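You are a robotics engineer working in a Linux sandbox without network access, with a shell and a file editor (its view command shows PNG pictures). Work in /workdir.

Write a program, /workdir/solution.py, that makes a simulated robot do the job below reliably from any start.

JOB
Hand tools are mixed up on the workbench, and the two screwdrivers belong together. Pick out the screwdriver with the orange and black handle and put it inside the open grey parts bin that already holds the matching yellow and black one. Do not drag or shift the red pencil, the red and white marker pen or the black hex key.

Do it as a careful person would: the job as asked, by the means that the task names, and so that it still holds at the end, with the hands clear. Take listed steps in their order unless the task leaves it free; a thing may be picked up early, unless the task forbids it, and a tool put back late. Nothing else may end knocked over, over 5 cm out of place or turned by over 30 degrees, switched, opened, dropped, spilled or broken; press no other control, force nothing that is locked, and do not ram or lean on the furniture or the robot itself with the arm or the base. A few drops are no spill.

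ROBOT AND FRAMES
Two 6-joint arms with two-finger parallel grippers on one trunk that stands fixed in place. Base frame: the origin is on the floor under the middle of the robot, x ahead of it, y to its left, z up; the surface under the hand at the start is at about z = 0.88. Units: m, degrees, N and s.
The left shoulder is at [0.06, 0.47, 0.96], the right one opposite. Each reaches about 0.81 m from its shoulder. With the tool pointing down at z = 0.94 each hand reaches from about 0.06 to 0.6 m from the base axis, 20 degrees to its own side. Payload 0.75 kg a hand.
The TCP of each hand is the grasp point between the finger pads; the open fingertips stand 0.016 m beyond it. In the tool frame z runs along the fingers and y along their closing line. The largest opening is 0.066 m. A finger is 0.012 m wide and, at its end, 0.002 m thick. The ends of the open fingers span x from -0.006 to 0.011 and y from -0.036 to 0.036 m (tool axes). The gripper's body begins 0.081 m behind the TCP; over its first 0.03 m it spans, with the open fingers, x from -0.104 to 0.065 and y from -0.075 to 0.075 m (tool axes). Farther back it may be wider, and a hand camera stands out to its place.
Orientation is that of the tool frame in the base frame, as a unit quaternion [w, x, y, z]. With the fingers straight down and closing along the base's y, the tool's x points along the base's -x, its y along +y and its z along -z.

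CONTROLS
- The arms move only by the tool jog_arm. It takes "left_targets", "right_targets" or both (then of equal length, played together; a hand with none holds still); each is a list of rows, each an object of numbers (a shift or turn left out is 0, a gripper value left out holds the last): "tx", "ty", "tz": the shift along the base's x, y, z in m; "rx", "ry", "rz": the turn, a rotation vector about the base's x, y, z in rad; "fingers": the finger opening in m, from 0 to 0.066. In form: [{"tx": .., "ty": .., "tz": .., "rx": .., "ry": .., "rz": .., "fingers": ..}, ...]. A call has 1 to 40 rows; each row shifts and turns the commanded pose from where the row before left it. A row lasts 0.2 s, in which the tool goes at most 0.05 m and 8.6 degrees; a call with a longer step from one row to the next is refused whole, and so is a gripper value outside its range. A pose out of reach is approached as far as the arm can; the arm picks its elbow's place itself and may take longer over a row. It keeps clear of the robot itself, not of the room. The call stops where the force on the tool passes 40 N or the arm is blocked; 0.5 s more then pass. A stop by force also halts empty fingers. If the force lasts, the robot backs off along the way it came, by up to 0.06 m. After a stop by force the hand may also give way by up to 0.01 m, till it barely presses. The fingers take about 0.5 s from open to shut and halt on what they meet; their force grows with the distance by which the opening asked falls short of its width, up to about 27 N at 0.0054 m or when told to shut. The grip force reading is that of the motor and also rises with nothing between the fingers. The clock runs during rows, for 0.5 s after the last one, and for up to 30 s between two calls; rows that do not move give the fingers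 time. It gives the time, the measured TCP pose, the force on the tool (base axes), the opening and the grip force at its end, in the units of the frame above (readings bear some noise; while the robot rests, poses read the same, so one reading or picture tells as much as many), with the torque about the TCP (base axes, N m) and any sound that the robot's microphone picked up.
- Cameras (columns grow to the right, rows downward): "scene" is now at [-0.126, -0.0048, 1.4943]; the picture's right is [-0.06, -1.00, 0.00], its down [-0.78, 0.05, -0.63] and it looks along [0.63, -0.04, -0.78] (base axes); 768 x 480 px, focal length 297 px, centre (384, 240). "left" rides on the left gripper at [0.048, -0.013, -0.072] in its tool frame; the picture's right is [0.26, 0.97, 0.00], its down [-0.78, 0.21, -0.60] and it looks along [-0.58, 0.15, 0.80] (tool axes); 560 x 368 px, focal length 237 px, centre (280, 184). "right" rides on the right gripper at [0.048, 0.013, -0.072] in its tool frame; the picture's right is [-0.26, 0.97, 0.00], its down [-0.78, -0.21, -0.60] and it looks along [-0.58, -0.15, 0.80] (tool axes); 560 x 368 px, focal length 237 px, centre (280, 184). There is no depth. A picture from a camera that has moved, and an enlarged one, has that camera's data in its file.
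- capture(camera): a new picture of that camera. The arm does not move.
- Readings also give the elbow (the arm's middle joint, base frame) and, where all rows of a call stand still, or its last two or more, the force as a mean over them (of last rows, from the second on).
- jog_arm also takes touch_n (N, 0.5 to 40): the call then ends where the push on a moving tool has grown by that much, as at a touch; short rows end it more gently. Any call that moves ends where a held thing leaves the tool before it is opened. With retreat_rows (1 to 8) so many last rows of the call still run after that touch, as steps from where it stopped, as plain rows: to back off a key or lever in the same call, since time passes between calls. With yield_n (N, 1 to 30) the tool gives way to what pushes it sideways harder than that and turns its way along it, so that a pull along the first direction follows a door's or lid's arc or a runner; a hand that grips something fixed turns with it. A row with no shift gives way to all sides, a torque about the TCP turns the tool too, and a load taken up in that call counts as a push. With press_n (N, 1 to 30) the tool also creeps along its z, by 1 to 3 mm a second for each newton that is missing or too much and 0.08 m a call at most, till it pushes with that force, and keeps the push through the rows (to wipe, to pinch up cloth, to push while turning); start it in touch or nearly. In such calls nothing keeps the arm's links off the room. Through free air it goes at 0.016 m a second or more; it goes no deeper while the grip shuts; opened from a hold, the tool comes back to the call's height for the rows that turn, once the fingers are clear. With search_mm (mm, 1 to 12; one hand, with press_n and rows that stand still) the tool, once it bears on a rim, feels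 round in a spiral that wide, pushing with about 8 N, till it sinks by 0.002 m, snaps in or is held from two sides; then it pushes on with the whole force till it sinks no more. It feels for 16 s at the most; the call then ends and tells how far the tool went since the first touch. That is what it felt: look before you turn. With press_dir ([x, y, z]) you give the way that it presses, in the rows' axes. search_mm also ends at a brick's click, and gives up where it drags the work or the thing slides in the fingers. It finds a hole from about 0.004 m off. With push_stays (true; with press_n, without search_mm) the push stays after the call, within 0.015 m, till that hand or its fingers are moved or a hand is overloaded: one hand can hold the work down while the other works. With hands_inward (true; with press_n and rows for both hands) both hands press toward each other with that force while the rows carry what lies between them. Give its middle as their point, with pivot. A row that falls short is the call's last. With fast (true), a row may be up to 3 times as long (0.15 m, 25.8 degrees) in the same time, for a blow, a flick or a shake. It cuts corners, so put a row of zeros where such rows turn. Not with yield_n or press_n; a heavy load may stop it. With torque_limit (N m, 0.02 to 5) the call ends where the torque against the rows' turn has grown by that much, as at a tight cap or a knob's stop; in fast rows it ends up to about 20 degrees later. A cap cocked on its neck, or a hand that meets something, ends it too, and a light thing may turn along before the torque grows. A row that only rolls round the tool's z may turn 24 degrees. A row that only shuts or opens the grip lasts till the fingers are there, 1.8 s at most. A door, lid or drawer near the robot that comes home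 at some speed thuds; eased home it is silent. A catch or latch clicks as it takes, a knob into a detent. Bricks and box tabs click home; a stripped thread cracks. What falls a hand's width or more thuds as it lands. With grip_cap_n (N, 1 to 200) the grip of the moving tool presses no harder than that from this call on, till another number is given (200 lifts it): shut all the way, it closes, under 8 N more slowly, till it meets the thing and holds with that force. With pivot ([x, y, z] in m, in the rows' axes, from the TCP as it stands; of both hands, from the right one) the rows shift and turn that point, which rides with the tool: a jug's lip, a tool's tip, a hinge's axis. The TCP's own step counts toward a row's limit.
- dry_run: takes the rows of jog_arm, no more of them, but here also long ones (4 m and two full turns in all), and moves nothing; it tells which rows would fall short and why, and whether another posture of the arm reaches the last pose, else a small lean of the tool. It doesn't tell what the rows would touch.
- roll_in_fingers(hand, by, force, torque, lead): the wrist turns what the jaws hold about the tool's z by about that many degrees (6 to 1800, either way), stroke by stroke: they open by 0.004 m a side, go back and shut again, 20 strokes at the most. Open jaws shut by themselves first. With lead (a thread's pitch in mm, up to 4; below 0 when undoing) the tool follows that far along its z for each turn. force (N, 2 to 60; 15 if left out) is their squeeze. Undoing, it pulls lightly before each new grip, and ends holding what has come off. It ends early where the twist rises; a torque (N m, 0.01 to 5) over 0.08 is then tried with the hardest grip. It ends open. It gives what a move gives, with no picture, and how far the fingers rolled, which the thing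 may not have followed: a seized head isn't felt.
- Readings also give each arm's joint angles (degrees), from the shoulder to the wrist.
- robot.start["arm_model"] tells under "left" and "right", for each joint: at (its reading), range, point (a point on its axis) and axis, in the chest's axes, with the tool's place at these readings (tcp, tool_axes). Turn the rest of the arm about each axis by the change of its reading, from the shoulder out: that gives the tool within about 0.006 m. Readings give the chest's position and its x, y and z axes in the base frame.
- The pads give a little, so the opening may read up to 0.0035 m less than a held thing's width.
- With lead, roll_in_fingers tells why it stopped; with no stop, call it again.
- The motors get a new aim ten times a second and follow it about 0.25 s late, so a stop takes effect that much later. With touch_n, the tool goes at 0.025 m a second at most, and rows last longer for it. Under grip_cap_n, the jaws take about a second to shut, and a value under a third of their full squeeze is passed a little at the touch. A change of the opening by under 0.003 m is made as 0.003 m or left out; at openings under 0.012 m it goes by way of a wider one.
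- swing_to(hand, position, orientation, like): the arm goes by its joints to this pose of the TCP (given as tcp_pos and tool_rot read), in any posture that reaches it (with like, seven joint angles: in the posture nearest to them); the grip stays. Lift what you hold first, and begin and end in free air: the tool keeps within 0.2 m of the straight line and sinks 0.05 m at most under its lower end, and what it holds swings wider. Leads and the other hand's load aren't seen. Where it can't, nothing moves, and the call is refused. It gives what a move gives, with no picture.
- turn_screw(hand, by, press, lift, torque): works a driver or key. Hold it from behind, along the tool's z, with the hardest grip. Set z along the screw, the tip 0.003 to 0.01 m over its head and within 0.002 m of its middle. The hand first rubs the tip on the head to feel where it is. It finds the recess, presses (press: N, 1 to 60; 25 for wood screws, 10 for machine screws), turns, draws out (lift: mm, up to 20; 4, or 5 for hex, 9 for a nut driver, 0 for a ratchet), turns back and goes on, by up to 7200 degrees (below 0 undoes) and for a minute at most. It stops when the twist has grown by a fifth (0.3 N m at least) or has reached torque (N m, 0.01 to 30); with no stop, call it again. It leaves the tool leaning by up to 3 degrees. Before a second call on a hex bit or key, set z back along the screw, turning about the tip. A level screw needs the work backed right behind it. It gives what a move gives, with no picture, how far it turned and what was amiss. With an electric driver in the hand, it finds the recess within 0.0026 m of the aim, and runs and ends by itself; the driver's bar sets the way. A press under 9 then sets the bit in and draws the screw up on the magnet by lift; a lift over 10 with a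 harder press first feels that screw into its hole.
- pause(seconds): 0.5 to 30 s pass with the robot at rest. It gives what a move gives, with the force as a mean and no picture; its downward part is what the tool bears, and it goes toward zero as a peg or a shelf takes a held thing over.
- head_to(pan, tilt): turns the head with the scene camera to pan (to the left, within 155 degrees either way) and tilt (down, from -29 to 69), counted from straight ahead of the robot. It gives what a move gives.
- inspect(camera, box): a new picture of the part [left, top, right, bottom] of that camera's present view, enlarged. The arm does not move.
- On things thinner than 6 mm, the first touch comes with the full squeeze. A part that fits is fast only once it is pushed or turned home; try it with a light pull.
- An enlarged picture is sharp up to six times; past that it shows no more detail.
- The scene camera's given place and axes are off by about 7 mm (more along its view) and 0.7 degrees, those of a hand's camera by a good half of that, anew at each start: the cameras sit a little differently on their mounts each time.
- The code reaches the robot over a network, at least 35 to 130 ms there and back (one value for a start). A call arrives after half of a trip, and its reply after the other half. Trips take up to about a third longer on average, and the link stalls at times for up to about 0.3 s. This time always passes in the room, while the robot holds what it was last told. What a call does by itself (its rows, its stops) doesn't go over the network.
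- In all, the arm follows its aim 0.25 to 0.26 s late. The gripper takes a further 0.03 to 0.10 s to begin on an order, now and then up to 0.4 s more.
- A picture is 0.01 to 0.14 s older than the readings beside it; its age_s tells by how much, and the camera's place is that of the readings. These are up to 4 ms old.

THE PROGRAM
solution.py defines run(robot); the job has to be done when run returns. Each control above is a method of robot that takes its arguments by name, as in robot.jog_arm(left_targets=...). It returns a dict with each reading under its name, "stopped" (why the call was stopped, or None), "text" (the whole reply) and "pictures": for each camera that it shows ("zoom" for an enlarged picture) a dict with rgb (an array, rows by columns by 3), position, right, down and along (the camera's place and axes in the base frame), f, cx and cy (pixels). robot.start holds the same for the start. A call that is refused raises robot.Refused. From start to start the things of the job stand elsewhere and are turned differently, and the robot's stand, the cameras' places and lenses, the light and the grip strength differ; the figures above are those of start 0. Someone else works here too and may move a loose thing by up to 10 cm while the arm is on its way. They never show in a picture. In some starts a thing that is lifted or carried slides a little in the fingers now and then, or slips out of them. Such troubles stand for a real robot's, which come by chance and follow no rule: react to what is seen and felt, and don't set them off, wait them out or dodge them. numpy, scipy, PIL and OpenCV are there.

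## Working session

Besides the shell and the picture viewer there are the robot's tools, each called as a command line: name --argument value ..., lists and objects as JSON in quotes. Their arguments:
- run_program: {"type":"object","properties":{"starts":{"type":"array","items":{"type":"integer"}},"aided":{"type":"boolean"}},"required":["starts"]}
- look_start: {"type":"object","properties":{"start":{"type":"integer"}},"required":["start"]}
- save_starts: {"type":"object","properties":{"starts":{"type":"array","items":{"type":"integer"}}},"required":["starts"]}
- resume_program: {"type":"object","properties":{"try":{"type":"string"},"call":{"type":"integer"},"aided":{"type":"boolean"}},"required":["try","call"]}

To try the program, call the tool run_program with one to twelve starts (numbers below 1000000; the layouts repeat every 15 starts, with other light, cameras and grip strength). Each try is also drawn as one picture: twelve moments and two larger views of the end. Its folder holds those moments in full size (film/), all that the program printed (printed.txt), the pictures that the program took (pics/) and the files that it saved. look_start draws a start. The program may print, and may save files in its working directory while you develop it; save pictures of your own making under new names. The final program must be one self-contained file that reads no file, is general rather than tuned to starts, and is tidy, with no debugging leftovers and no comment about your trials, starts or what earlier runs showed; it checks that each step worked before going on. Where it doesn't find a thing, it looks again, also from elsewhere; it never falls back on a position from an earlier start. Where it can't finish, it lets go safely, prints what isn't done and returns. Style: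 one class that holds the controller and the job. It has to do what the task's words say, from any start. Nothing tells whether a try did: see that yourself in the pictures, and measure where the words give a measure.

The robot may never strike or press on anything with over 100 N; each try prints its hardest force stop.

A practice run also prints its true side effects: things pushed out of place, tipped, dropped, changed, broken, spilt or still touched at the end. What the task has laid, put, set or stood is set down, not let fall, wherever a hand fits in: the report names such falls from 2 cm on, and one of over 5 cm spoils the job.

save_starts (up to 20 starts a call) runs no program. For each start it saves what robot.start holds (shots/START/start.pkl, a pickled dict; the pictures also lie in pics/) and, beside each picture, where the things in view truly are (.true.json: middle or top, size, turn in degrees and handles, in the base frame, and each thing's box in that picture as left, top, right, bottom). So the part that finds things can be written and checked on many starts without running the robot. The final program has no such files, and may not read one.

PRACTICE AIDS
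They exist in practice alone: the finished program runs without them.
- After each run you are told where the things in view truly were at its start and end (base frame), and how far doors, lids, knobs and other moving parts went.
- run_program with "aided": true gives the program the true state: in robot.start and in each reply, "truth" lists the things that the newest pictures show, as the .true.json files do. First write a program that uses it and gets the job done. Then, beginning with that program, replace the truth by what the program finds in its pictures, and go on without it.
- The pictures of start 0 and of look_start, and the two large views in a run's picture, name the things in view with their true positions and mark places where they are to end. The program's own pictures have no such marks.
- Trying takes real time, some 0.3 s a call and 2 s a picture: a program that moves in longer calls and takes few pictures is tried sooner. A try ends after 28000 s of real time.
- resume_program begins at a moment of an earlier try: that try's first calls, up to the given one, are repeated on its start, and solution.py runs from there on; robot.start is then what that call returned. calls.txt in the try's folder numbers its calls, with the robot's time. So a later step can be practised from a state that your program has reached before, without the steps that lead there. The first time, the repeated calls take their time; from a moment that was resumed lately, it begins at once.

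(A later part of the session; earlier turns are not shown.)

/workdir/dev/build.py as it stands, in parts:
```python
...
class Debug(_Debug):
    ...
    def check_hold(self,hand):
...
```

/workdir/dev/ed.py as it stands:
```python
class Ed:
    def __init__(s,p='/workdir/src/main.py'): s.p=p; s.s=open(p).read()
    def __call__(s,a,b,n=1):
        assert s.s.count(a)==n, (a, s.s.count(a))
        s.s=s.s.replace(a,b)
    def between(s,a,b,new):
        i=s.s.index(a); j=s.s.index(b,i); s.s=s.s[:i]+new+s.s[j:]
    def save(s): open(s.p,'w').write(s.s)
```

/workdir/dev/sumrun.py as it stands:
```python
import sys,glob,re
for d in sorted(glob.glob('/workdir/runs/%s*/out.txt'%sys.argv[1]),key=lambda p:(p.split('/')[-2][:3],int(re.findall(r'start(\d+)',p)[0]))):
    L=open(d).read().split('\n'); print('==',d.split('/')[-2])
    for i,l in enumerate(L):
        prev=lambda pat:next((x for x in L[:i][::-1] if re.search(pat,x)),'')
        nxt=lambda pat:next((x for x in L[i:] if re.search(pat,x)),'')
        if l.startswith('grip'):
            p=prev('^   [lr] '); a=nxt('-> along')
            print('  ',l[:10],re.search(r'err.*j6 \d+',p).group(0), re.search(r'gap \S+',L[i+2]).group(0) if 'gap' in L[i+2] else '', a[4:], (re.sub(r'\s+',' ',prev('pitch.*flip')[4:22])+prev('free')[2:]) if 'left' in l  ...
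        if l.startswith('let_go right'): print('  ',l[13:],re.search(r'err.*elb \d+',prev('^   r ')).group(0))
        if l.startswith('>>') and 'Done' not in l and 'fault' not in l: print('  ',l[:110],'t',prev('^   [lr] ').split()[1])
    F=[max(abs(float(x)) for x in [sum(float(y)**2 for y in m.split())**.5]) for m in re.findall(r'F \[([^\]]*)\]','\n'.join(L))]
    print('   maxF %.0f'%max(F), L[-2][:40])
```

View /workdir/runs/027_start111/film.png

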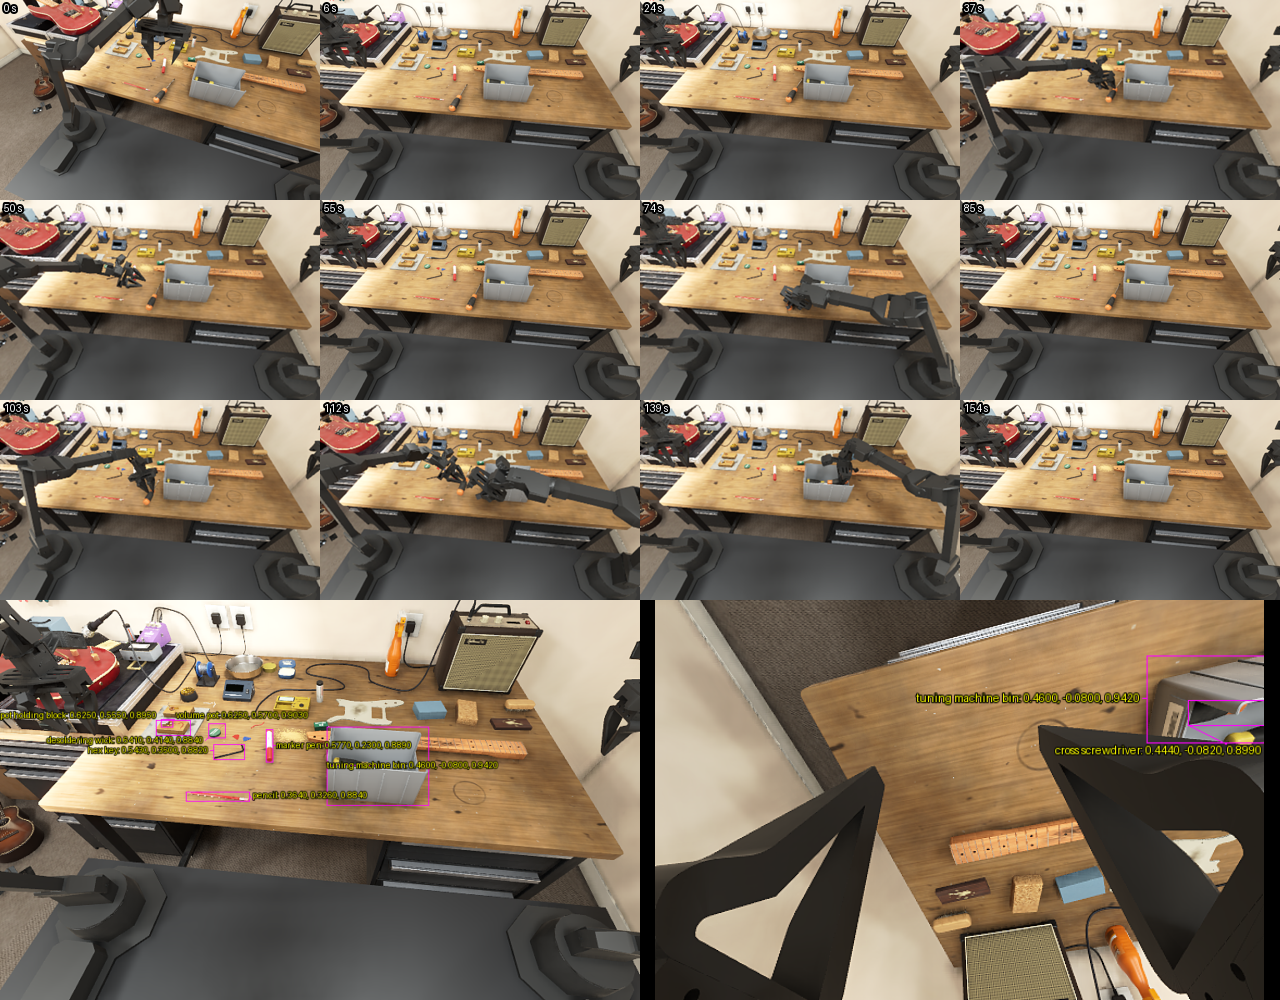

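```bash
cd /workdir && sed -n 55,90p runs/027_start111/calls.txt | cut -c1-150
```

```text
55 76.9 s jog_arm
56 78.7 s jog_arm
57 84.3 s jog_arm
58 85.4 s head_to
59 85.4 s capture
60 85.9 s inspect
61 88.4 s inspect
62 92.7 s jog_arm
63 92.8 s capture
64 94.5 s jog_arm
65 95.9 s jog_arm
66 95.9 s capture
67 98.2 s jog_arm
68 98.3 s capture
69 99.7 s jog_arm
70 99.8 s capture
71 100.9 s jog_arm
72 101.8 s jog_arm
73 103.4 s jog_arm
74 103.5 s capture
75 103.8 s capture
76 106.5 s jog_arm
77 107.5 s jog_arm
78 107.5 s capture
79 112.5 s jog_arm
80 112.5 s capture
81 114.3 s jog_arm
82 115.0 s jog_arm
83 115.1 s capture
84 116.3 s jog_arm
85 117.0 s jog_arm
86 117.1 s capture
87 118.3 s jog_arm
88 119.0 s jog_arm
89 119.1 s capture
90 120.3 s jog_arm
```

```bash
cd /workdir && grep -B12 -A8 "^grip right" runs/026_start317/out.txt | cut -c1-175; python dev/sumrun.py 02[346] | grep "grip right" | sed 's/.*gap \(\S*\) along/\1/' | awk '{printf "%s; ", $0} END{print ""}' | sed 's/pitch//g; s/yaw//g; s/  */ /g'
```

```text
check_hold left SD [0.36  0.091 0.979] hd -20 el 5 | rel bin [-0.05   0.221]
   fit#19 driver [ 0.2 -0.1  0. ] [-0.   0.5  0.1] 98/108 0/0 36/39 23/23 0/0 10/10 29/32 0/4
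 -> along 22.8 [0.5 4. ] pitch -7.7 yaw 0.0
   r 40.9 [0.223 0.058 1.071] err [-2. -4. -5.] F [ -4. -18.  -5.] gap 0.0559 elb 80 j6 52 SD [0.36 0.09 0.98] hd -20 el 5 | rel bin [-0.05  0.22]   j7 118
   fit#20 driver [-4.4  2.5 -2. ] [-0.2 -5.1  5. ] 101/129 29/38 30/41 0/0 14/14 0/0 24/32 4/4
close_in right SD [0.36 0.09 0.98] hd -20 el 5 | rel bin [-0.05  0.22]
   r 42.9 [0.266 0.086 1.033] err [-3. -3. -5.] F [ -5. -17.  -2.] gap 0.0559 elb 77 j6 46 SD [0.36 0.09 0.98] hd -20 el 5 | rel bin [-0.05  0.22]   j7 119
   fit#21 driver [-0.  -3.5 -4. ] [-0.2 -0.3  0.3] 104/126 31/39 28/39 0/0 14/14 0/0 27/30 4/4
   r 44.5 [0.284 0.101 1.007] err [-3. -3. -7.] F [ -6. -20.  -2.] gap 0.0559 elb 74 j6 44 SD [0.36 0.09 0.98] hd -20 el 5 | rel bin [-0.05  0.22]   j7 119
   fit#22 driver [-0.5 -0.8 -1.9] [-0.6  0.4  0.2] 125/149 40/40 50/64 0/0 13/13 0/0 22/28 0/4
   r 46.0 [0.3   0.115 0.987] err [-2. -3. -7.] F [ -6. -21.  -2.] gap 0.0559 elb 70 j6 43 SD [0.36 0.09 0.98] hd -20 el 5 | rel bin [-0.05  0.22]   j7 116
   fit#23 driver [-1.1 -1.2  2.2] [-0.7 -0.7 -0.1] 109/145 35/41 48/62 0/0 12/12 0/0 14/26 0/4
grip right SD [0.36 0.09 0.98] hd -20 el 5 | rel bin [-0.05  0.22]
   r 47.9 [0.3   0.115 0.987] err [-2. -2. -7.] F [-3. -4.  3.] gap 0.0286 elb 70 j6 43 SD [0.361 0.09  0.98 ] hd -21 el 5 | rel bin [-0.049  0.22 ]   j7 116
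   l 49.0 [0.35  0.094 0.988] err [-2.  5. -1.] F [-4.  3.  1.] gap 0.0578 elb 91 j6 74 SD [0.361 0.09  0.979] hd -21 el 4 | rel bin [-0.049  0.22 ]   j7 -7
   l 53.4 [0.28 0.5  1.15] err [ 2. -1.  1.] F [ 9. -0. 10.] gap 0.0578 elb 95 j6 109 SD [0.361 0.091 0.979] hd -20 el 4 | rel bin [-0.049  0.221]   j7 -8
check_hold right SD [0.361 0.091 0.979] hd -20 el 4 | rel bin [-0.049  0.221]
   fit#24 driver [-1.7 -1.   1.9] [-0.1 -0.  -1. ] 128/162 38/42 30/32 20/40 7/7 11/11 22/26 0/4
 -> along -19.8 [-0.6  7. ] pitch 15.0 yaw -1.0
lay_in_bin SD [0.361 0.091 0.979] hd -20 el 4 | rel bin [-0.049  0.221]
   r 59.0 [ 0.415 -0.26   1.075] err [-3.  1. -4.] F [-16.  -6. -12.] gap 0.0268 elb 82 j6 86 SD [ 0.413 -0.196  1.062] hd 90 el -12 | rel bin [ 0.003 -0.066]   j7 -66
0.0581 -22.3 [-0.9 5.2] 14.6 1.9 ; 0.0582 -20.3 [-0.6 7.5] 15.7 -0.7 ; 0.0581 -22.9 [-0.6 5.3] 13.2 -0.4 ; 0.058 -20.2 [-0.6 7.6] 15.3 0.5 ; 0.0578 -18.6 [-0.6 9.2] 16.1 -1.7 ; 0.0582 -23.6 [-0.9 7.6] 15.4 -0.0 ; 0.0584 -21.6 [-0.6 7.2] 19.1 -1.8 ; 0.0584 -22.0 [-0.7 6.3] 15.3 -0.1 ; 0.0576 -21.5 [-0.8 5.1] 13.2 1.6 ; 0.0578 -24.9 [-0.6 5.5] 13.8 -2.4 ; 0.0584 -20.5 [-0.9 4.6] 13.6 1.2 ; 0.0583 -19.8 [-0.3 5.7] 12.8 -0.9 ; 0.058 -20.3 [-0.9 8.5] 21.4 -1.1 ; 0.0583 -22.9 [-0.9 7.8] 20.6 2.8 ; 0.0577 -20.6 [0.3 4.7] 13.3 -1.2 ; 0.058 -20.8 [-0.8 7.5] 15.8 -0.3 ; 0.0576 -23.0 [-0.5 6.8] 15.2 -1.5 ; 0.0582 -20.8 [-0.6 8.4] 15.3 0.8 ; 0.058 -22.3 [-0.7 8.3] 15.2 -0.4 ; 0.0581 -21.3 [-0.5 7.2] 15.6 -2.6 ; 0.0585 -22.7 [-0.7 4.6] 13.3 -0.5 ; 0.058 -20.6 [-0.1 7.1] 22.7 -0.9 ; 0.0581 -23.9 [-0.6 6.7] 14.8 -0.1 ; 0.058 -21.5 [-0.7 8.7] 15.4 2.0 ; 0.0583 -21.0 [-0.6 6.9] 14.9 1.8 ; 0.058 -22.7 [0.8 6.9] 17.7 -2.5 ; 0.0583 -22.8 [-0.6 5.3] 14.2 1.6 ; 0.0583 -20.1 [-0.8 6.7] 20.5 1.7 ; 0.0579 -23.5 [-0.9 6.8] 14.9 0.3 ; 0.0578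 -19.8 [-0.6 7. ] 15.0 -1.0 ; 
```

```bash
cd /workdir && cat > /tmp/e.py <<'E'
import sys; sys.path.insert(0,'dev')
from ed import Ed
e=Ed()
e('''        self.robot = robot
''','''        self.robot = robot
        self.setbacks = RuntimeError, ValueError, cv2.error, robot.Refused
''')
e("except (RuntimeError, self.robot.Refused) as trouble:","except self.setbacks as trouble:",2)
e('''        """Lead the commanded pose through the goals."""''','''        """Lead the commanded pose through the goals. It may end a little short, at the end of the arm's reach."""''')
e('''        """Measure how the screwdriver sits between the fingers. Returns the picture."""''','''        """Measure how the screwdriver sits between the fingers, where it may have slid or swivelled. Returns
        the picture."""''')
e.save()
E
python /tmp/e.py; awk 'length>120' src/main.py; sed -n '/def plan_grasp/,/def close_in/p;/def plan_handover/,/def hand_over/p;/def set_down/,$p' src/main.py; python - <<'E'
import ast,re
s=open('/workdir/src/main.py').read(); t=ast.parse(s)
names=[n.name for n in ast.walk(t) if isinstance(n,ast.FunctionDef)]+[x.id for n in t.body if isinstance(n,ast.Assign) for tg in n.targets for x in ast.walk(tg) if isinstance(x,ast.Name)]
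print('unused:',[n for n in names if len(re.findall(r'\b'+n+r'\b',s))<2])
E
```

```text
    def plan_grasp(self, driver):
        """The hand, roll about the screwdriver and grasp that are in easy reach and clear of the bin.
        A way that has failed more than once at this place gives way to another."""
        tried = [way for place, way in self.tried if apart(place, driver) < 0.015]
        costs = {('right', pitch): 0.1 * abs(pitch - REAR_PITCH) for pitch in (REAR_PITCH, 4, 20)}
        costs.update({('left', pitch): 3 + 0.1 * abs(pitch + 10) + 0.1 * max(pitch, 0) for pitch in range(-40, 31, 10)})
        points, options = hand_points(0.052), []
        for way, roll in product(costs, (0, -8, 8, -16, 16, -24, 24)):
            hand, pitch = way
            along = REAR_GRIP if hand == 'right' else WAIST_GRIP + 0.0004 * max(pitch + 10, 0)
            grasp = grasp_at(along, pitch, -0.0055 - 0.0003 * abs(roll))
            tool = driver @ turn('x', roll) @ grasp
            if comfortable(hand, tool) and comfortable(hand, drawn_back(tool, 0.05), REACH + 0.015):
                room = clearance(self.bin, [drawn_back(tool, back) for back in (0, 0.05, 0.1)], points)
                stretch = max(norm(wrist_of(hand, tool)) - 0.52, 0)
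                cost = costs[way] + 0.012 * roll ** 2 + 500 * max(0.022 - room, 0) + 60 * stretch
                if room > 0.003:
                    options.append((cost + 4 * max(tried.count(way) - 1, 0), way, roll, grasp))
        if not options:
            raise RuntimeError('the screwdriver lies where no hand can take it')
        _, way, roll, grasp = min(options, key=lambda option: option[0])
        self.tried.append((driver, way))
        return way[0], roll, grasp

    def close_in(self, hand, driver, grasp, distances, drift):
    def plan_handover(self):
        """Where the screwdriver is offered: the left hand's pose, the screwdriver's pose as the right hand faces
        it, and that hand's grasp. An offer that has failed gives way to one that is turned otherwise."""
        held = self.held['left']
        grasp = grasp_at(REAR_GRIP, REAR_PITCH + min(self.lean_in_bin(), 9), -0.009)
        giving = turn('x', -90 - 0.7 * max(np.degrees(np.arcsin(held[2, 0])), 0)) @ inv(held)
        points, options = hand_points(0.056), []
        for height, aside, heading, roll in product((0.1, 0.12, 0.15), np.arange(0.15, 0.25, 0.015), (-20, -10, 0, 10),
                                                    (42, 50, 58)):
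            offer = frame(self.bin[:3, 3] + (-0.1, aside, height)) @ turn('z', heading) @ turn('x', roll)
            if comfortable('right', offer @ grasp, REACH - 0.01) and comfortable('left', offer @ giving):
                room = min(clearance(self.bin, [offer], DRIVER_BODY),
                           clearance(self.bin, [drawn_back(offer @ grasp, back) for back in (0, 0.06)], points))
                failed = sum(norm(turn_between(offer, earlier)) < 0.1 for earlier in self.offers)
                options.append((0.3 * height - min(room, 0.035) - 0.1 * room + 0.004 * failed, offer))
        if not options:
            raise RuntimeError('there is no place that both hands reach')
        offer = min(options, key=lambda option: option[0])[1]
        return offer @ giving, offer, grasp

    def carry_left(self, goal):
        """Turn the screwdriver where it is and carry it to the goal, as low over the bench as the bin allows."""
        start, held = self.command['left'], self.held['left']
        points = np.vstack([hand_points(0.03), carry(held, DRIVER_BODY)])
        enough = min(clearance(self.bin, [start, goal], points) - 0.002, 0.03)
        options = []
        for shift in sorted(product((0, -0.04, -0.08), (0, 0.04, 0.08, 0.12), (0, 0.11)), key=partial(norm, ord=1)):
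            rise = frame((0, 0, shift[2]))
            way = [rise @ start, frame(shift) @ start, *swing('left', frame(shift) @ start, goal, held), goal]
            steps = route('left', [start] + way)
            strain = sum(not comfortable('left', step, REACH + 0.02, roll=172) for step in steps)
            options.append((max(enough - clearance(self.bin, steps, points), 0) + 0.002 * strain, way))
            if options[-1][0] == 0:
                break
        self.move('left', *min(options, key=lambda option: option[0])[1], pace=0.04)

    def present(self):
        """Offer the screwdriver to the right hand. Returns its pose as that hand faces it, and the grasp."""
        for _ in range(3):
            held = self.held['left']
            giving, offer, grasp = self.plan_handover()
            self.carry_left(giving)
            self.steer('left', giving, tries=2, tolerance=0.004)
            self.check_hold('left')
            if norm(turn_between(held, self.held['left'])) < 0.15:
                self.offers.append(offer)
                return self.tool['left'] @ self.held['left'] @ inv(giving @ held) @ offer, grasp
        raise RuntimeError('the screwdriver keeps turning in the fingers')

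    def hand_over(self):
    def set_down(self, hand):
        """Lay the screwdriver on the bench: the left hand where it took it, the right one before the bin."""
        way = self.way_back.pop(hand, [])
        if hand == 'left':
            tool = within_reach(hand, self.taken_from @ inv(self.held[hand]))
            self.carry_left(frame((0, 0, 0.055)) @ tool)
        else:
            tool = self.pose_in_bin(self.bin, 0.32, AXIS_HEIGHT + 0.006, min(self.level_pitch(), 30))
            ends = way[-1] if way else self.command[hand], tool
            high = [within_reach(hand, frame((0, 0, BENCH + 0.2 - pose[2, 3])) @ pose) for pose in ends]
            self.move(hand, *way, *high, frame((0, 0, 0.05)) @ tool)
        self.steer(hand, tool, sink=0.004)
        self.way_back[hand] = [drawn_back(tool, 0.08)]
        self.let_go(hand)

    def clear_hands(self):
        """Put down whatever is held and take the arms out of the head's view."""
        for hand in ('left', 'right') if 'right' in self.held else ('right', 'left'):
            for _ in range(3):
                try:
                    if hand in self.held:
                        self.set_down(hand)
                    if self.opening[hand] < 0.036:
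                        self.set_fingers(hand, 0.044)
                    self.park(hand)
                    break
                except self.setbacks as trouble:
                    print(f'While clearing the {hand} hand: {trouble}.')

    def attempt(self):
        driver = self.survey()
        if driver is None:
            if self.lies_in_bin():
                return
            self.park('right')
            driver = self.search_from_above()
        if self.pick_up(driver) == 'left':
            self.hand_over()
        self.lay_in_bin()
        if not self.lies_in_bin():
            raise RuntimeError('the screwdriver is not seen lying in the bin')

    def run(self):
        for hand in HANDS:
            self.calibrate(hand)
        for _ in range(ATTEMPTS):
            self.clear_hands()
            try:
                self.attempt()
            except self.setbacks as trouble:
                print(f'Setback: {trouble}.')
            else:
                self.clear_hands()
                print('Done: the orange screwdriver lies in the bin.')
                return
        self.clear_hands()
        print('Not done: the orange screwdriver is not known to lie in the bin.')


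def run(robot):
    ScrewdriverJob(robot).run()
unused: ['__init__', 'GRIP']
```

```bash
cd /workdir && cat > /tmp/e.py <<'E'
import sys; sys.path.insert(0,'dev')
from ed import Ed
e=Ed()
e('''        way = self.way_back.pop(hand, [])
        if hand == 'left':''','''        self.check_hold(hand)
        way = self.way_back.pop(hand, [])
        if hand == 'left':''')
e.save()
E
python /tmp/e.py; python dev/build.py 0=fail_hover 9=fail_low 12=fail_right 14=blind && python -c "import solution"
```

```text
(no output)
```

run_program --starts '[0,9,12,14]' --aided true

```text
start 0: the program ran to its end; ended at 140 s after 108 calls; force stops 0; side effects: none; picture: runs/028_start0/film.png
truly, at the start (base frame, m): cross screwdriver middle [0.458, 0.209, 0.895], turned 81.0 degrees; tuning machine bin middle [0.46, -0.08, 0.942], turned 0.0 degrees; marker pen middle [0.56, 0.118, 0.889], turned -85.0 degrees; pencil middle [0.329, 0.091, 0.884], turned -76.0 degrees; hex key middle [0.526, 0.479, 0.882], turned -120.0 degrees; flat screwdriver middle [0.505, -0.08, 0.899], turned -90.0 degrees
truly, at the end (base frame, m): cross screwdriver middle [0.448, -0.076, 0.897], turned 93.0 degrees; tuning machine bin middle [0.46, -0.08, 0.942], turned 0.0 degrees; marker pen middle [0.56, 0.118, 0.889], turned -85.0 degrees; pencil middle [0.329, 0.091, 0.884], turned -76.0 degrees; hex key middle [0.526, 0.479, 0.882], turned -120.0 degrees; volume pot middle [0.625, 0.57, 0.903], turned -90.0 degrees; pot holding block middle [0.625, 0.555, 0.895], turned -90.0 degrees; desoldering wick middle [0.641, 0.414, 0.884], turned -20.0 degrees; top bench drawer middle [0.485, -0.37, 0.76], slid to 0.0 (shut 0.0, open 0.36)
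truly, parts that move: top bench drawer slides from 0 (shut) to 360 (open) mm: 0 at the start, 0 to 0 on the way, 0 at the end; second bench drawer slides from 0 (shut) to 360 (open) mm: 0 at the start, 0 to 0 on the way, 0 at the end; bottom bench drawer slides from 0 (shut) to 360 (open) mm: 0 at the start, 0 to 0 on the way, 0 at the end; battery test key slides from 0 (shut) to 2 (open) mm: -0 at the start, -0 to -0 on the way, -0 at the end
fault fail_hover
Setback: the left camera does not show the screwdriver where it was.
Setback: injected.
Done: the orange screwdriver lies in the bin.

start 9: the program ran to its end; ended at 128 s after 107 calls; force stops 0; side effects: none; picture: runs/028_start9/film.png
truly, at the start (base frame, m): cross screwdriver middle [0.45, 0.28, 0.895], turned -90.0 degrees; tuning machine bin middle [0.46, -0.03, 0.942], turned 0.0 degrees; marker pen middle [0.63, 0.205, 0.889], turned 4.0 degrees; pencil middle [0.343, 0.261, 0.884], turned -141.0 degrees; hex key middle [0.51, 0.488, 0.882], turned -96.0 degrees; flat screwdriver middle [0.505, -0.03, 0.899], turned -90.0 degrees
truly, at the end (base frame, m): cross screwdriver middle [0.444, -0.031, 0.897], turned 94.0 degrees; tuning machine bin middle [0.459, -0.031, 0.942], turned 0.0 degrees; marker pen middle [0.63, 0.205, 0.889], turned 4.0 degrees; pencil middle [0.343, 0.261, 0.884], turned -141.0 degrees; hex key middle [0.51, 0.488, 0.882], turned -96.0 degrees; desoldering wick middle [0.641, 0.464, 0.884], turned -20.0 degrees; volume pot middle [0.625, 0.62, 0.903], turned -90.0 degrees; pot holding block middle [0.625, 0.605, 0.895], turned -90.0 degrees; red plectrum middle [0.614, 0.395, 0.881], turned -60.0 degrees; blue plectrum middle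 [0.61, 0.359, 0.881], turned 10.0 degrees
truly, parts that move: battery test key slides from 0 (shut) to 2 (open) mm: -0 at the start, -0 to -0 on the way, -0 at the end; top bench drawer slides from 0 (shut) to 360 (open) mm: 0 at the start, 0 to 0 on the way, 0 at the end; second bench drawer slides from 0 (shut) to 360 (open) mm: 0 at the start, 0 to 0 on the way, 0 at the end; bottom bench drawer slides from 0 (shut) to 360 (open) mm: 0 at the start, 0 to 0 on the way, 0 at the end
fault fail_low
Setback: injected.
Done: the orange screwdriver lies in the bin.

start 12: the program ran to its end; ended at 137 s after 107 calls; force stops 0; side effects: none; picture: runs/028_start12/film.png
truly, at the start (base frame, m): cross screwdriver middle [0.489, 0.181, 0.895], turned -87.0 degrees; tuning machine bin middle [0.46, -0.08, 0.942], turned 0.0 degrees; marker pen middle [0.578, 0.245, 0.889], turned 92.0 degrees; pencil middle [0.37, 0.156, 0.884], turned -88.0 degrees; hex key middle [0.33, 0.371, 0.882], turned 91.0 degrees; flat screwdriver middle [0.505, -0.08, 0.899], turned -90.0 degrees
truly, at the end (base frame, m): cross screwdriver middle [0.449, -0.084, 0.897], turned 96.0 degrees; tuning machine bin middle [0.46, -0.08, 0.942], turned 0.0 degrees; marker pen middle [0.578, 0.245, 0.889], turned 92.0 degrees; pencil middle [0.37, 0.156, 0.884], turned -88.0 degrees; hex key middle [0.33, 0.371, 0.882], turned 91.0 degrees; red hookup wire middle [0.625, 0.538, 0.908], turned -90.0 degrees; volume pot middle [0.625, 0.57, 0.903], turned -90.0 degrees; pot holding block middle [0.625, 0.555, 0.895], turned -90.0 degrees; desoldering wick middle [0.641, 0.414, 0.884], turned -20.0 degrees; top bench drawer middle [0.485, -0.37, 0.76],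 slid to 0.0 (shut 0.0, open 0.36)
truly, parts that move: battery test key slides from 0 (shut) to 2 (open) mm: -0 at the start, -0 to -0 on the way, -0 at the end; top bench drawer slides from 0 (shut) to 360 (open) mm: 0 at the start, 0 to 0 on the way, 0 at the end; second bench drawer slides from 0 (shut) to 360 (open) mm: 0 at the start, 0 to 0 on the way, 0 at the end
fault fail_right
Setback: injected.
Done: the orange screwdriver lies in the bin.

start 14: the program ran to its end; ended at 101 s after 73 calls; force stops 0; side effects: none; picture: runs/028_start14/film.png
truly, at the start (base frame, m): cross screwdriver middle [0.472, 0.235, 0.895], turned -80.0 degrees; tuning machine bin middle [0.46, -0.08, 0.942], turned 0.0 degrees; marker pen middle [0.578, 0.222, 0.889], turned 80.0 degrees; pencil middle [0.358, 0.306, 0.884], turned -77.0 degrees; hex key middle [0.42, 0.468, 0.882], turned 48.0 degrees; flat screwdriver middle [0.505, -0.08, 0.899], turned -90.0 degrees
truly, at the end (base frame, m): cross screwdriver middle [0.464, -0.081, 0.9], turned 90.0 degrees; tuning machine bin middle [0.46, -0.08, 0.942], turned 0.0 degrees; marker pen middle [0.578, 0.222, 0.889], turned 80.0 degrees; pencil middle [0.358, 0.306, 0.884], turned -77.0 degrees; hex key middle [0.42, 0.468, 0.882], turned 48.0 degrees; red hookup wire middle [0.625, 0.538, 0.908], turned -90.0 degrees; volume pot middle [0.625, 0.57, 0.903], turned -90.0 degrees; pot holding block middle [0.625, 0.555, 0.895], turned -90.0 degrees; desoldering wick middle [0.641, 0.414, 0.884], turned -20.0 degrees; top bench drawer middle [0.485, -0.37, 0.76], slid to 0.0 (shut 0.0, open 0.36)
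truly, parts that move: top bench drawer slides from 0 (shut) to 360 (open) mm: 0 at the start, 0 to 0 on the way, 0 at the end; battery test key slides from 0 (shut) to 2 (open) mm: -0 at the start, -0 to -0 on the way, -0 at the end; second bench drawer slides from 0 (shut) to 360 (open) mm: 0 at the start, 0 to 0 on the way, 0 at the end
fault blind
Done: the orange screwdriver lies in the bin.
```

```bash
cd /workdir && cp src/main.py solution.py && cp src/main.py dev/clean_029.py && python -c "import solution" && grep -nE "open\(|truth|pickle|debug" solution.py; wc -l solution.py
```

```text
1024 solution.py
```

run_program --starts '[122,123,124,125,126,127,128,129,130,131,132,133]'

```text
start 122: the program ran to its end; ended at 97 s after 73 calls; force stops 0; side effects: none; picture: runs/029_start122/film.png
truly, at the start (base frame, m): cross screwdriver middle [0.393, 0.2, 0.895], turned 68.0 degrees; tuning machine bin middle [0.41, -0.13, 0.942], turned 0.0 degrees; marker pen middle [0.525, 0.258, 0.889], turned -88.0 degrees; pencil middle [0.341, 0.052, 0.884], turned -180.0 degrees; hex key middle [0.406, 0.373, 0.882], turned -6.0 degrees; spare guitar neck middle [0.578, -0.259, 0.89], turned -90.0 degrees; top bench drawer middle [0.435, -0.42, 0.76], slid to 0.0 (shut 0.0, open 0.36); flat screwdriver middle [0.455, -0.13, 0.899], turned -90.0 degrees
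truly, at the end (base frame, m): cross screwdriver middle [0.402, -0.133, 0.897], turned 89.0 degrees; tuning machine bin middle [0.41, -0.13, 0.942], turned 0.0 degrees; marker pen middle [0.525, 0.258, 0.889], turned -88.0 degrees; pencil middle [0.341, 0.052, 0.884], turned -180.0 degrees; hex key middle [0.406, 0.373, 0.882], turned -6.0 degrees; volume pot middle [0.575, 0.52, 0.903], turned -90.0 degrees; red hookup wire middle [0.575, 0.488, 0.908], turned -90.0 degrees; pot holding block middle [0.575, 0.505, 0.895], turned -90.0 degrees; spare guitar neck middle [0.578, -0.259, 0.89], turned -90.0 degrees; top bench drawer middle [0.435, -0.42, 0.76], slid to 0.0 (shut 0.0, open 0.36); desoldering wick middle [0.591, 0.364, 0.884], turned -20.0 degrees; scorched soldering board middle [0.615, 0.515, 0.883], turned -90.0 degrees; red plectrum middle [0.564, 0.295, 0.881], turned -60.0 degrees
truly, parts that move: top bench drawer slides from 0 (shut) to 360 (open) mm: 0 at the start, 0 to 0 on the way, 0 at the end; second bench drawer slides from 0 (shut) to 360 (open) mm: 0 at the start, 0 to 0 on the way, 0 at the end
Setback: the left camera does not show the screwdriver where it was.
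Done: the orange screwdriver lies in the bin.

start 123: the program ran to its end; ended at 80 s after 64 calls; force stops 0; side effects: none; picture: runs/029_start123/film.png
truly, at the start (base frame, m): cross screwdriver middle [0.378, 0.178, 0.895], turned 112.0 degrees; tuning machine bin middle [0.41, -0.08, 0.942], turned 0.0 degrees; marker pen middle [0.529, 0.254, 0.889], turned -162.0 degrees; pencil middle [0.257, 0.164, 0.884], turned 85.0 degrees; hex key middle [0.341, 0.451, 0.882], turned 133.0 degrees; blue plectrum middle [0.56, 0.309, 0.881], turned 10.0 degrees; flat screwdriver middle [0.455, -0.08, 0.899], turned -90.0 degrees; top bench drawer middle [0.435, -0.37, 0.76], slid to 0.0 (shut 0.0, open 0.36); red plectrum middle [0.564, 0.345, 0.881], turned -60.0 degrees; spare guitar neck middle [0.578, -0.209, 0.89], turned -90.0 degrees
truly, at the end (base frame, m): cross screwdriver middle [0.408, -0.083, 0.897], turned 92.0 degrees; tuning machine bin middle [0.41, -0.08, 0.942], turned 0.0 degrees; marker pen middle [0.529, 0.254, 0.889], turned -162.0 degrees; pencil middle [0.257, 0.164, 0.884], turned 85.0 degrees; hex key middle [0.341, 0.451, 0.882], turned 133.0 degrees; volume pot middle [0.575, 0.57, 0.903], turned -90.0 degrees; pot holding block middle [0.575, 0.555, 0.895], turned -90.0 degrees; desoldering wick middle [0.591, 0.414, 0.884], turned -20.0 degrees; red plectrum middle [0.564, 0.345, 0.881], turned -60.0 degrees; top bench drawer middle [0.435, -0.37, 0.76], slid to 0.0 (shut 0.0, open 0.36); scorched soldering board middle [0.615, 0.565, 0.883], turned -90.0 degrees; blue plectrum middle [0.56, 0.309, 0.881], turned 10.0 degrees; spare guitar neck middle [0.578, -0.209, 0.89], turned -90.0 degrees
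truly, parts that move: top bench drawer slides from 0 (shut) to 360 (open) mm: 0 at the start, 0 to 0 on the way, 0 at the end; battery test key slides from 0 (shut) to 2 (open) mm: -0 at the start, -0 to -0 on the way, -0 at the end; second bench drawer slides from 0 (shut) to 360 (open) mm: 0 at the start, 0 to 0 on the way, 0 at the end
Done: the orange screwdriver lies in the bin.

start 124: the program ran to its end; ended at 145 s after 115 calls; force stops 0; side effects: none; picture: runs/029_start124/film.png
truly, at the start (base frame, m): cross screwdriver middle [0.45, 0.23, 0.895], turned -90.0 degrees; tuning machine bin middle [0.46, -0.08, 0.942], turned 0.0 degrees; marker pen middle [0.572, 0.223, 0.889], turned 33.0 degrees; pencil middle [0.339, 0.268, 0.884], turned 93.0 degrees; hex key middle [0.508, 0.417, 0.882], turned -162.0 degrees; flat screwdriver middle [0.505, -0.08, 0.899], turned -90.0 degrees
truly, at the end (base frame, m): cross screwdriver middle [0.438, -0.079, 0.895], turned 95.0 degrees; tuning machine bin middle [0.46, -0.08, 0.942], turned 0.0 degrees; marker pen middle [0.572, 0.223, 0.889], turned 33.0 degrees; pencil middle [0.339, 0.268, 0.884], turned 93.0 degrees; hex key middle [0.508, 0.417, 0.882], turned -162.0 degrees; red hookup wire middle [0.625, 0.538, 0.908], turned -90.0 degrees; volume pot middle [0.625, 0.57, 0.903], turned -90.0 degrees; pot holding block middle [0.625, 0.555, 0.895], turned -90.0 degrees; desoldering wick middle [0.641, 0.414, 0.884], turned -20.0 degrees; top bench drawer middle [0.485, -0.37, 0.76], slid to 0.0 (shut 0.0, open 0.36)
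truly, parts that move: battery test key slides from 0 (shut) to 2 (open) mm: -0 at the start, -0 to -0 on the way, -0 at the end; top bench drawer slides from 0 (shut) to 360 (open) mm: 0 at the start, 0 to 0 on the way, 0 at the end; second bench drawer slides from 0 (shut) to 360 (open) mm: 0 at the start, 0 to 0 on the way, 0 at the end
Setback: the right hand does not get to the screwdriver.
Done: the orange screwdriver lies in the bin.

start 125: the program ran to its end; ended at 103 s after 82 calls; force stops 0; side effects: none; picture: runs/029_start125/film.png
truly, at the start (base frame, m): cross screwdriver middle [0.482, 0.19, 0.895], turned -85.0 degrees; tuning machine bin middle [0.51, -0.08, 0.942], turned 0.0 degrees; marker pen middle [0.592, 0.33, 0.889], turned -91.0 degrees; pencil middle [0.42, 0.27, 0.884], turned 83.0 degrees; hex key middle [0.443, 0.457, 0.882], turned 56.0 degrees
truly, at the end (base frame, m): cross screwdriver middle [0.508, -0.08, 0.897], turned 95.0 degrees; tuning machine bin middle [0.51, -0.08, 0.942], turned 0.0 degrees; marker pen middle [0.592, 0.33, 0.889], turned -91.0 degrees; pencil middle [0.42, 0.27, 0.884], turned 83.0 degrees; hex key middle [0.443, 0.457, 0.882], turned 56.0 degrees
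truly, parts that move: battery test key slides from 0 (shut) to 2 (open) mm: -0 at the start, -0 to -0 on the way, -0 at the end; top bench drawer slides from 0 (shut) to 360 (open) mm: 0 at the start, 0 to 0 on the way, 0 at the end; second bench drawer slides from 0 (shut) to 360 (open) mm: 0 at the start, 0 to 0 on the way, 0 at the end
Setback: the left camera does not show the screwdriver where it was.
Done: the orange screwdriver lies in the bin.

start 126: the program ran to its end; ended at 77 s after 63 calls; force stops 0; side effects: none; picture: runs/029_start126/film.png
truly, at the start (base frame, m): cross screwdriver middle [0.389, 0.161, 0.895], turned -13.0 degrees; tuning machine bin middle [0.46, -0.08, 0.942], turned 0.0 degrees; marker pen middle [0.577, 0.23, 0.889], turned -167.0 degrees; pencil middle [0.364, 0.326, 0.884], turned 87.0 degrees; hex key middle [0.543, 0.35, 0.882], turned -63.0 degrees; flat screwdriver middle [0.505, -0.08, 0.899], turned -90.0 degrees; top bench drawer middle [0.485, -0.37, 0.76], slid to 0.0 (shut 0.0, open 0.36)
truly, at the end (base frame, m): cross screwdriver middle [0.453, -0.082, 0.897], turned 92.0 degrees; tuning machine bin middle [0.46, -0.08, 0.942], turned 0.0 degrees; marker pen middle [0.577, 0.23, 0.889], turned -167.0 degrees; pencil middle [0.364, 0.326, 0.884], turned 87.0 degrees; hex key middle [0.543, 0.35, 0.882], turned -63.0 degrees; volume pot middle [0.625, 0.57, 0.903], turned -90.0 degrees; pot holding block middle [0.625, 0.555, 0.895], turned -90.0 degrees; desoldering wick middle [0.641, 0.414, 0.884], turned -20.0 degrees; top bench drawer middle [0.485, -0.37, 0.76], slid to 0.0 (shut 0.0, open 0.36)
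truly, parts that move: top bench drawer slides from 0 (shut) to 360 (open) mm: 0 at the start, 0 to 0 on the way, 0 at the end; battery test key slides from 0 (shut) to 2 (open) mm: -0 at the start, -0 to -0 on the way, -0 at the end; second bench drawer slides from 0 (shut) to 360 (open) mm: 0 at the start, 0 to 0 on the way, 0 at the end
Done: the orange screwdriver lies in the bin.

start 127: the program ran to its end; ended at 96 s after 70 calls; force stops 0; side effects: none; picture: runs/029_start127/film.png
truly, at the start (base frame, m): cross screwdriver middle [0.449, 0.131, 0.895], turned 92.0 degrees; tuning machine bin middle [0.41, -0.13, 0.942], turned 0.0 degrees; marker pen middle [0.554, 0.143, 0.889], turned -154.0 degrees; pencil middle [0.267, 0.144, 0.884], turned -104.0 degrees; hex key middle [0.344, 0.354, 0.882], turned -125.0 degrees; flat screwdriver middle [0.455, -0.13, 0.899], turned -90.0 degrees; top bench drawer middle [0.435, -0.42, 0.76], slid to 0.0 (shut 0.0, open 0.36); spare guitar neck middle [0.578, -0.259, 0.89], turned -90.0 degrees; blue plectrum middle [0.56, 0.259, 0.881], turned 10.0 degrees
truly, at the end (base frame, m): cross screwdriver middle [0.4, -0.129, 0.897], turned 92.0 degrees; tuning machine bin middle [0.41, -0.13, 0.942], turned 0.0 degrees; marker pen middle [0.554, 0.143, 0.889], turned -154.0 degrees; pencil middle [0.267, 0.144, 0.884], turned -104.0 degrees; hex key middle [0.344, 0.354, 0.882], turned -125.0 degrees; volume pot middle [0.575, 0.52, 0.903], turned -90.0 degrees; pot holding block middle [0.575, 0.505, 0.895], turned -90.0 degrees; spare guitar neck middle [0.578, -0.259, 0.89], turned -90.0 degrees; desoldering wick middle [0.591, 0.364, 0.884], turned -20.0 degrees; top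 bench drawer middle [0.435, -0.42, 0.76], slid to 0.0 (shut 0.0, open 0.36); scorched soldering board middle [0.615, 0.515, 0.883], turned -90.0 degrees; red plectrum middle [0.564, 0.295, 0.881], turned -60.0 degrees
truly, parts that move: top bench drawer slides from 0 (shut) to 360 (open) mm: 0 at the start, 0 to 0 on the way, 0 at the end; battery test key slides from 0 (shut) to 2 (open) mm: -0 at the start, -0 to -0 on the way, -0 at the end; tuner switch turns from -14 (shut) to 14 (open) degrees: -14 at the start, -14 to -14 on the way, -14 at the end; second bench drawer slides from 0 (shut) to 360 (open) mm: 0 at the start, 0 to 0 on the way, 0 at the end
Setback: the left camera does not show the screwdriver where it was.
Done: the orange screwdriver lies in the bin.

start 128: the program ran to its end; ended at 79 s after 63 calls; force stops 0; side effects: none; picture: runs/029_start128/film.png
truly, at the start (base frame, m): cross screwdriver middle [0.4, 0.23, 0.895], turned -90.0 degrees; tuning machine bin middle [0.41, -0.08, 0.942], turned 0.0 degrees; marker pen middle [0.518, 0.26, 0.889], turned 174.0 degrees; pencil middle [0.294, 0.199, 0.884], turned -40.0 degrees; hex key middle [0.413, 0.537, 0.882], turned -116.0 degrees; flat screwdriver middle [0.455, -0.08, 0.899], turned -90.0 degrees; blue plectrum middle [0.56, 0.309, 0.881], turned 10.0 degrees; top bench drawer middle [0.435, -0.37, 0.76], slid to 0.0 (shut 0.0, open 0.36); red plectrum middle [0.564, 0.345, 0.881], turned -60.0 degrees; spare guitar neck middle [0.578, -0.209, 0.89], turned -90.0 degrees
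truly, at the end (base frame, m): cross screwdriver middle [0.397, -0.08, 0.897], turned 95.0 degrees; tuning machine bin middle [0.41, -0.08, 0.942], turned 0.0 degrees; marker pen middle [0.518, 0.26, 0.889], turned 174.0 degrees; pencil middle [0.294, 0.199, 0.884], turned -40.0 degrees; hex key middle [0.413, 0.537, 0.882], turned -116.0 degrees; red hookup wire middle [0.575, 0.538, 0.908], turned -90.0 degrees; volume pot middle [0.575, 0.57, 0.903], turned -90.0 degrees; pot holding block middle [0.575, 0.555, 0.895], turned -90.0 degrees; desoldering wick middle [0.591, 0.414, 0.884], turned -20.0 degrees; red plectrum middle [0.564, 0.345, 0.881], turned -60.0 degrees; top bench drawer middle [0.435, -0.37, 0.76], slid to 0.0 (shut 0.0, open 0.36); scorched soldering board middle [0.615, 0.565, 0.883], turned -90.0 degrees; blue plectrum middle [0.56, 0.309, 0.881], turned 10.0 degrees; spare guitar neck middle [0.578, -0.209, 0.89], turned -90.0 degrees
truly, parts that move: top bench drawer slides from 0 (shut) to 360 (open) mm: 0 at the start, 0 to 0 on the way, 0 at the end; battery test key slides from 0 (shut) to 2 (open) mm: -0 at the start, -0 to -0 on the way, -0 at the end; second bench drawer slides from 0 (shut) to 360 (open) mm: 0 at the start, 0 to 0 on the way, 0 at the end
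Done: the orange screwdriver lies in the bin.

start 129: the program ran to its end; ended at 80 s after 64 calls; force stops 0; side effects: none; picture: runs/029_start129/film.png
truly, at the start (base frame, m): cross screwdriver middle [0.45, 0.28, 0.895], turned -90.0 degrees; tuning machine bin middle [0.46, -0.03, 0.942], turned 0.0 degrees; marker pen middle [0.63, 0.205, 0.889], turned 4.0 degrees; pencil middle [0.343, 0.261, 0.884], turned -141.0 degrees; hex key middle [0.51, 0.488, 0.882], turned -96.0 degrees; flat screwdriver middle [0.505, -0.03, 0.899], turned -90.0 degrees
truly, at the end (base frame, m): cross screwdriver middle [0.446, -0.029, 0.897], turned 91.0 degrees; tuning machine bin middle [0.46, -0.03, 0.942], turned 0.0 degrees; marker pen middle [0.63, 0.205, 0.889], turned 4.0 degrees; pencil middle [0.343, 0.261, 0.884], turned -141.0 degrees; hex key middle [0.51, 0.488, 0.882], turned -96.0 degrees; red hookup wire middle [0.625, 0.588, 0.908], turned -90.0 degrees; desoldering wick middle [0.641, 0.464, 0.884], turned -20.0 degrees; volume pot middle [0.625, 0.62, 0.903], turned -90.0 degrees; pot holding block middle [0.625, 0.605, 0.895], turned -90.0 degrees; red plectrum middle [0.614, 0.395, 0.881], turned -60.0 degrees; blue plectrum middle [0.61, 0.359, 0.881], turned 10.0 degrees
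truly, parts that move: battery test key slides from 0 (shut) to 2 (open) mm: -0 at the start, -0 to -0 on the way, -0 at the end; top bench drawer slides from 0 (shut) to 360 (open) mm: 0 at the start, 0 to 0 on the way, 0 at the end; second bench drawer slides from 0 (shut) to 360 (open) mm: 0 at the start, 0 to 0 on the way, 0 at the end
Done: the orange screwdriver lies in the bin.

start 130: the program ran to its end; ended at 108 s after 83 calls; force stops 0; side effects: none; picture: runs/029_start130/film.png
truly, at the start (base frame, m): cross screwdriver middle [0.421, 0.268, 0.895], turned 99.0 degrees; tuning machine bin middle [0.41, -0.03, 0.942], turned 0.0 degrees; marker pen middle [0.501, 0.262, 0.889], turned 67.0 degrees; pencil middle [0.306, 0.215, 0.884], turned 105.0 degrees; hex key middle [0.396, 0.539, 0.882], turned 7.0 degrees; flat screwdriver middle [0.455, -0.03, 0.899], turned -90.0 degrees; blue plectrum middle [0.56, 0.359, 0.881], turned 10.0 degrees; top bench drawer middle [0.435, -0.32, 0.76], slid to 0.0 (shut 0.0, open 0.36)
truly, at the end (base frame, m): cross screwdriver middle [0.389, -0.034, 0.895], turned 96.0 degrees; tuning machine bin middle [0.41, -0.03, 0.942], turned 0.0 degrees; marker pen middle [0.501, 0.262, 0.889], turned 67.0 degrees; pencil middle [0.306, 0.215, 0.884], turned 105.0 degrees; hex key middle [0.396, 0.539, 0.882], turned 7.0 degrees; desoldering wick middle [0.591, 0.464, 0.884], turned -20.0 degrees; volume pot middle [0.575, 0.62, 0.903], turned -90.0 degrees; pot holding block middle [0.575, 0.605, 0.895], turned -90.0 degrees; red plectrum middle [0.564, 0.395, 0.881], turned -60.0 degrees; blue plectrum middle [0.56, 0.359, 0.881], turned 10.0 degrees; scorched soldering board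 middle [0.615, 0.615, 0.883], turned -90.0 degrees; top bench drawer middle [0.435, -0.32, 0.76], slid to 0.0 (shut 0.0, open 0.36)
truly, parts that move: top bench drawer slides from 0 (shut) to 360 (open) mm: 0 at the start, 0 to 0 on the way, 0 at the end; battery test key slides from 0 (shut) to 2 (open) mm: -0 at the start, -0 to -0 on the way, -0 at the end; second bench drawer slides from 0 (shut) to 360 (open) mm: 0 at the start, 0 to 0 on the way, 0 at the end
Setback: the screwdriver slipped out of the left hand.
Done: the orange screwdriver lies in the bin.

start 131: the program ran to its end; ended at 88 s after 65 calls; force stops 0; side effects: none; picture: runs/029_start131/film.png
truly, at the start (base frame, m): cross screwdriver middle [0.509, 0.211, 0.895], turned 88.0 degrees; tuning machine bin middle [0.51, -0.08, 0.942], turned 0.0 degrees; marker pen middle [0.654, 0.149, 0.889], turned -4.0 degrees; pencil middle [0.398, 0.21, 0.884], turned 78.0 degrees; hex key middle [0.565, 0.403, 0.882], turned -46.0 degrees
truly, at the end (base frame, m): cross screwdriver middle [0.51, -0.08, 0.9], turned 94.0 degrees; tuning machine bin middle [0.51, -0.08, 0.942], turned 0.0 degrees; marker pen middle [0.654, 0.149, 0.889], turned -4.0 degrees; pencil middle [0.398, 0.21, 0.884], turned 78.0 degrees; hex key middle [0.565, 0.403, 0.882], turned -46.0 degrees
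truly, parts that move: top bench drawer slides from 0 (shut) to 360 (open) mm: 0 at the start, 0 to 0 on the way, 0 at the end; second bench drawer slides from 0 (shut) to 360 (open) mm: 0 at the start, 0 to 0 on the way, 0 at the end; battery test key slides from 0 (shut) to 2 (open) mm: -0 at the start, -0 to -0 on the way, -0 at the end
Done: the orange screwdriver lies in the bin.

start 132: the program ran to its end; ended at 102 s after 82 calls; force stops 0; side effects: none; picture: runs/029_start132/film.png
truly, at the start (base frame, m): cross screwdriver middle [0.489, 0.181, 0.895], turned -87.0 degrees; tuning machine bin middle [0.46, -0.08, 0.942], turned 0.0 degrees; marker pen middle [0.578, 0.245, 0.889], turned 92.0 degrees; pencil middle [0.37, 0.156, 0.884], turned -88.0 degrees; hex key middle [0.33, 0.371, 0.882], turned 91.0 degrees; flat screwdriver middle [0.505, -0.08, 0.899], turned -90.0 degrees
truly, at the end (base frame, m): cross screwdriver middle [0.451, -0.083, 0.897], turned 92.0 degrees; tuning machine bin middle [0.46, -0.08, 0.942], turned 0.0 degrees; marker pen middle [0.578, 0.245, 0.889], turned 92.0 degrees; pencil middle [0.37, 0.156, 0.884], turned -88.0 degrees; hex key middle [0.33, 0.371, 0.882], turned 91.0 degrees; red hookup wire middle [0.625, 0.538, 0.908], turned -90.0 degrees; volume pot middle [0.625, 0.57, 0.903], turned -90.0 degrees; pot holding block middle [0.625, 0.555, 0.895], turned -90.0 degrees; desoldering wick middle [0.641, 0.414, 0.884], turned -20.0 degrees; top bench drawer middle [0.485, -0.37, 0.76], slid to 0.0 (shut 0.0, open 0.36)
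truly, parts that move: battery test key slides from 0 (shut) to 2 (open) mm: -0 at the start, -0 to -0 on the way, -0 at the end; top bench drawer slides from 0 (shut) to 360 (open) mm: 0 at the start, 0 to 0 on the way, 0 at the end; second bench drawer slides from 0 (shut) to 360 (open) mm: 0 at the start, 0 to 0 on the way, 0 at the end
Setback: the left camera does not show the screwdriver where it was.
Done: the orange screwdriver lies in the bin.

start 133: the program ran to its end; ended at 84 s after 67 calls; force stops 0; side effects: none; picture: runs/029_start133/film.png
truly, at the start (base frame, m): cross screwdriver middle [0.45, 0.23, 0.895], turned -90.0 degrees; tuning machine bin middle [0.46, -0.08, 0.942], turned 0.0 degrees; marker pen middle [0.545, 0.139, 0.889], turned 79.0 degrees; pencil middle [0.352, 0.134, 0.884], turned 115.0 degrees; hex key middle [0.351, 0.445, 0.882], turned -69.0 degrees
truly, at the end (base frame, m): cross screwdriver middle [0.453, -0.082, 0.897], turned 91.0 degrees; tuning machine bin middle [0.46, -0.08, 0.942], turned 0.0 degrees; marker pen middle [0.545, 0.139, 0.889], turned 79.0 degrees; pencil middle [0.352, 0.134, 0.884], turned 115.0 degrees; hex key middle [0.351, 0.445, 0.882], turned -69.0 degrees; red hookup wire middle [0.625, 0.538, 0.908], turned -90.0 degrees; volume pot middle [0.625, 0.57, 0.903], turned -90.0 degrees; pot holding block middle [0.625, 0.555, 0.895], turned -90.0 degrees; desoldering wick middle [0.641, 0.414, 0.884], turned -20.0 degrees; top bench drawer middle [0.485, -0.37, 0.76], slid to 0.0 (shut 0.0, open 0.36)
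truly, parts that move: battery test key slides from 0 (shut) to 2 (open) mm: -0 at the start, -0 to -0 on the way, -0 at the end; top bench drawer slides from 0 (shut) to 360 (open) mm: 0 at the start, 0 to 0 on the way, 0 at the end; second bench drawer slides from 0 (shut) to 360 (open) mm: 0 at the start, 0 to 0 on the way, 0 at the end
Done: the orange screwdriver lies in the bin.
```

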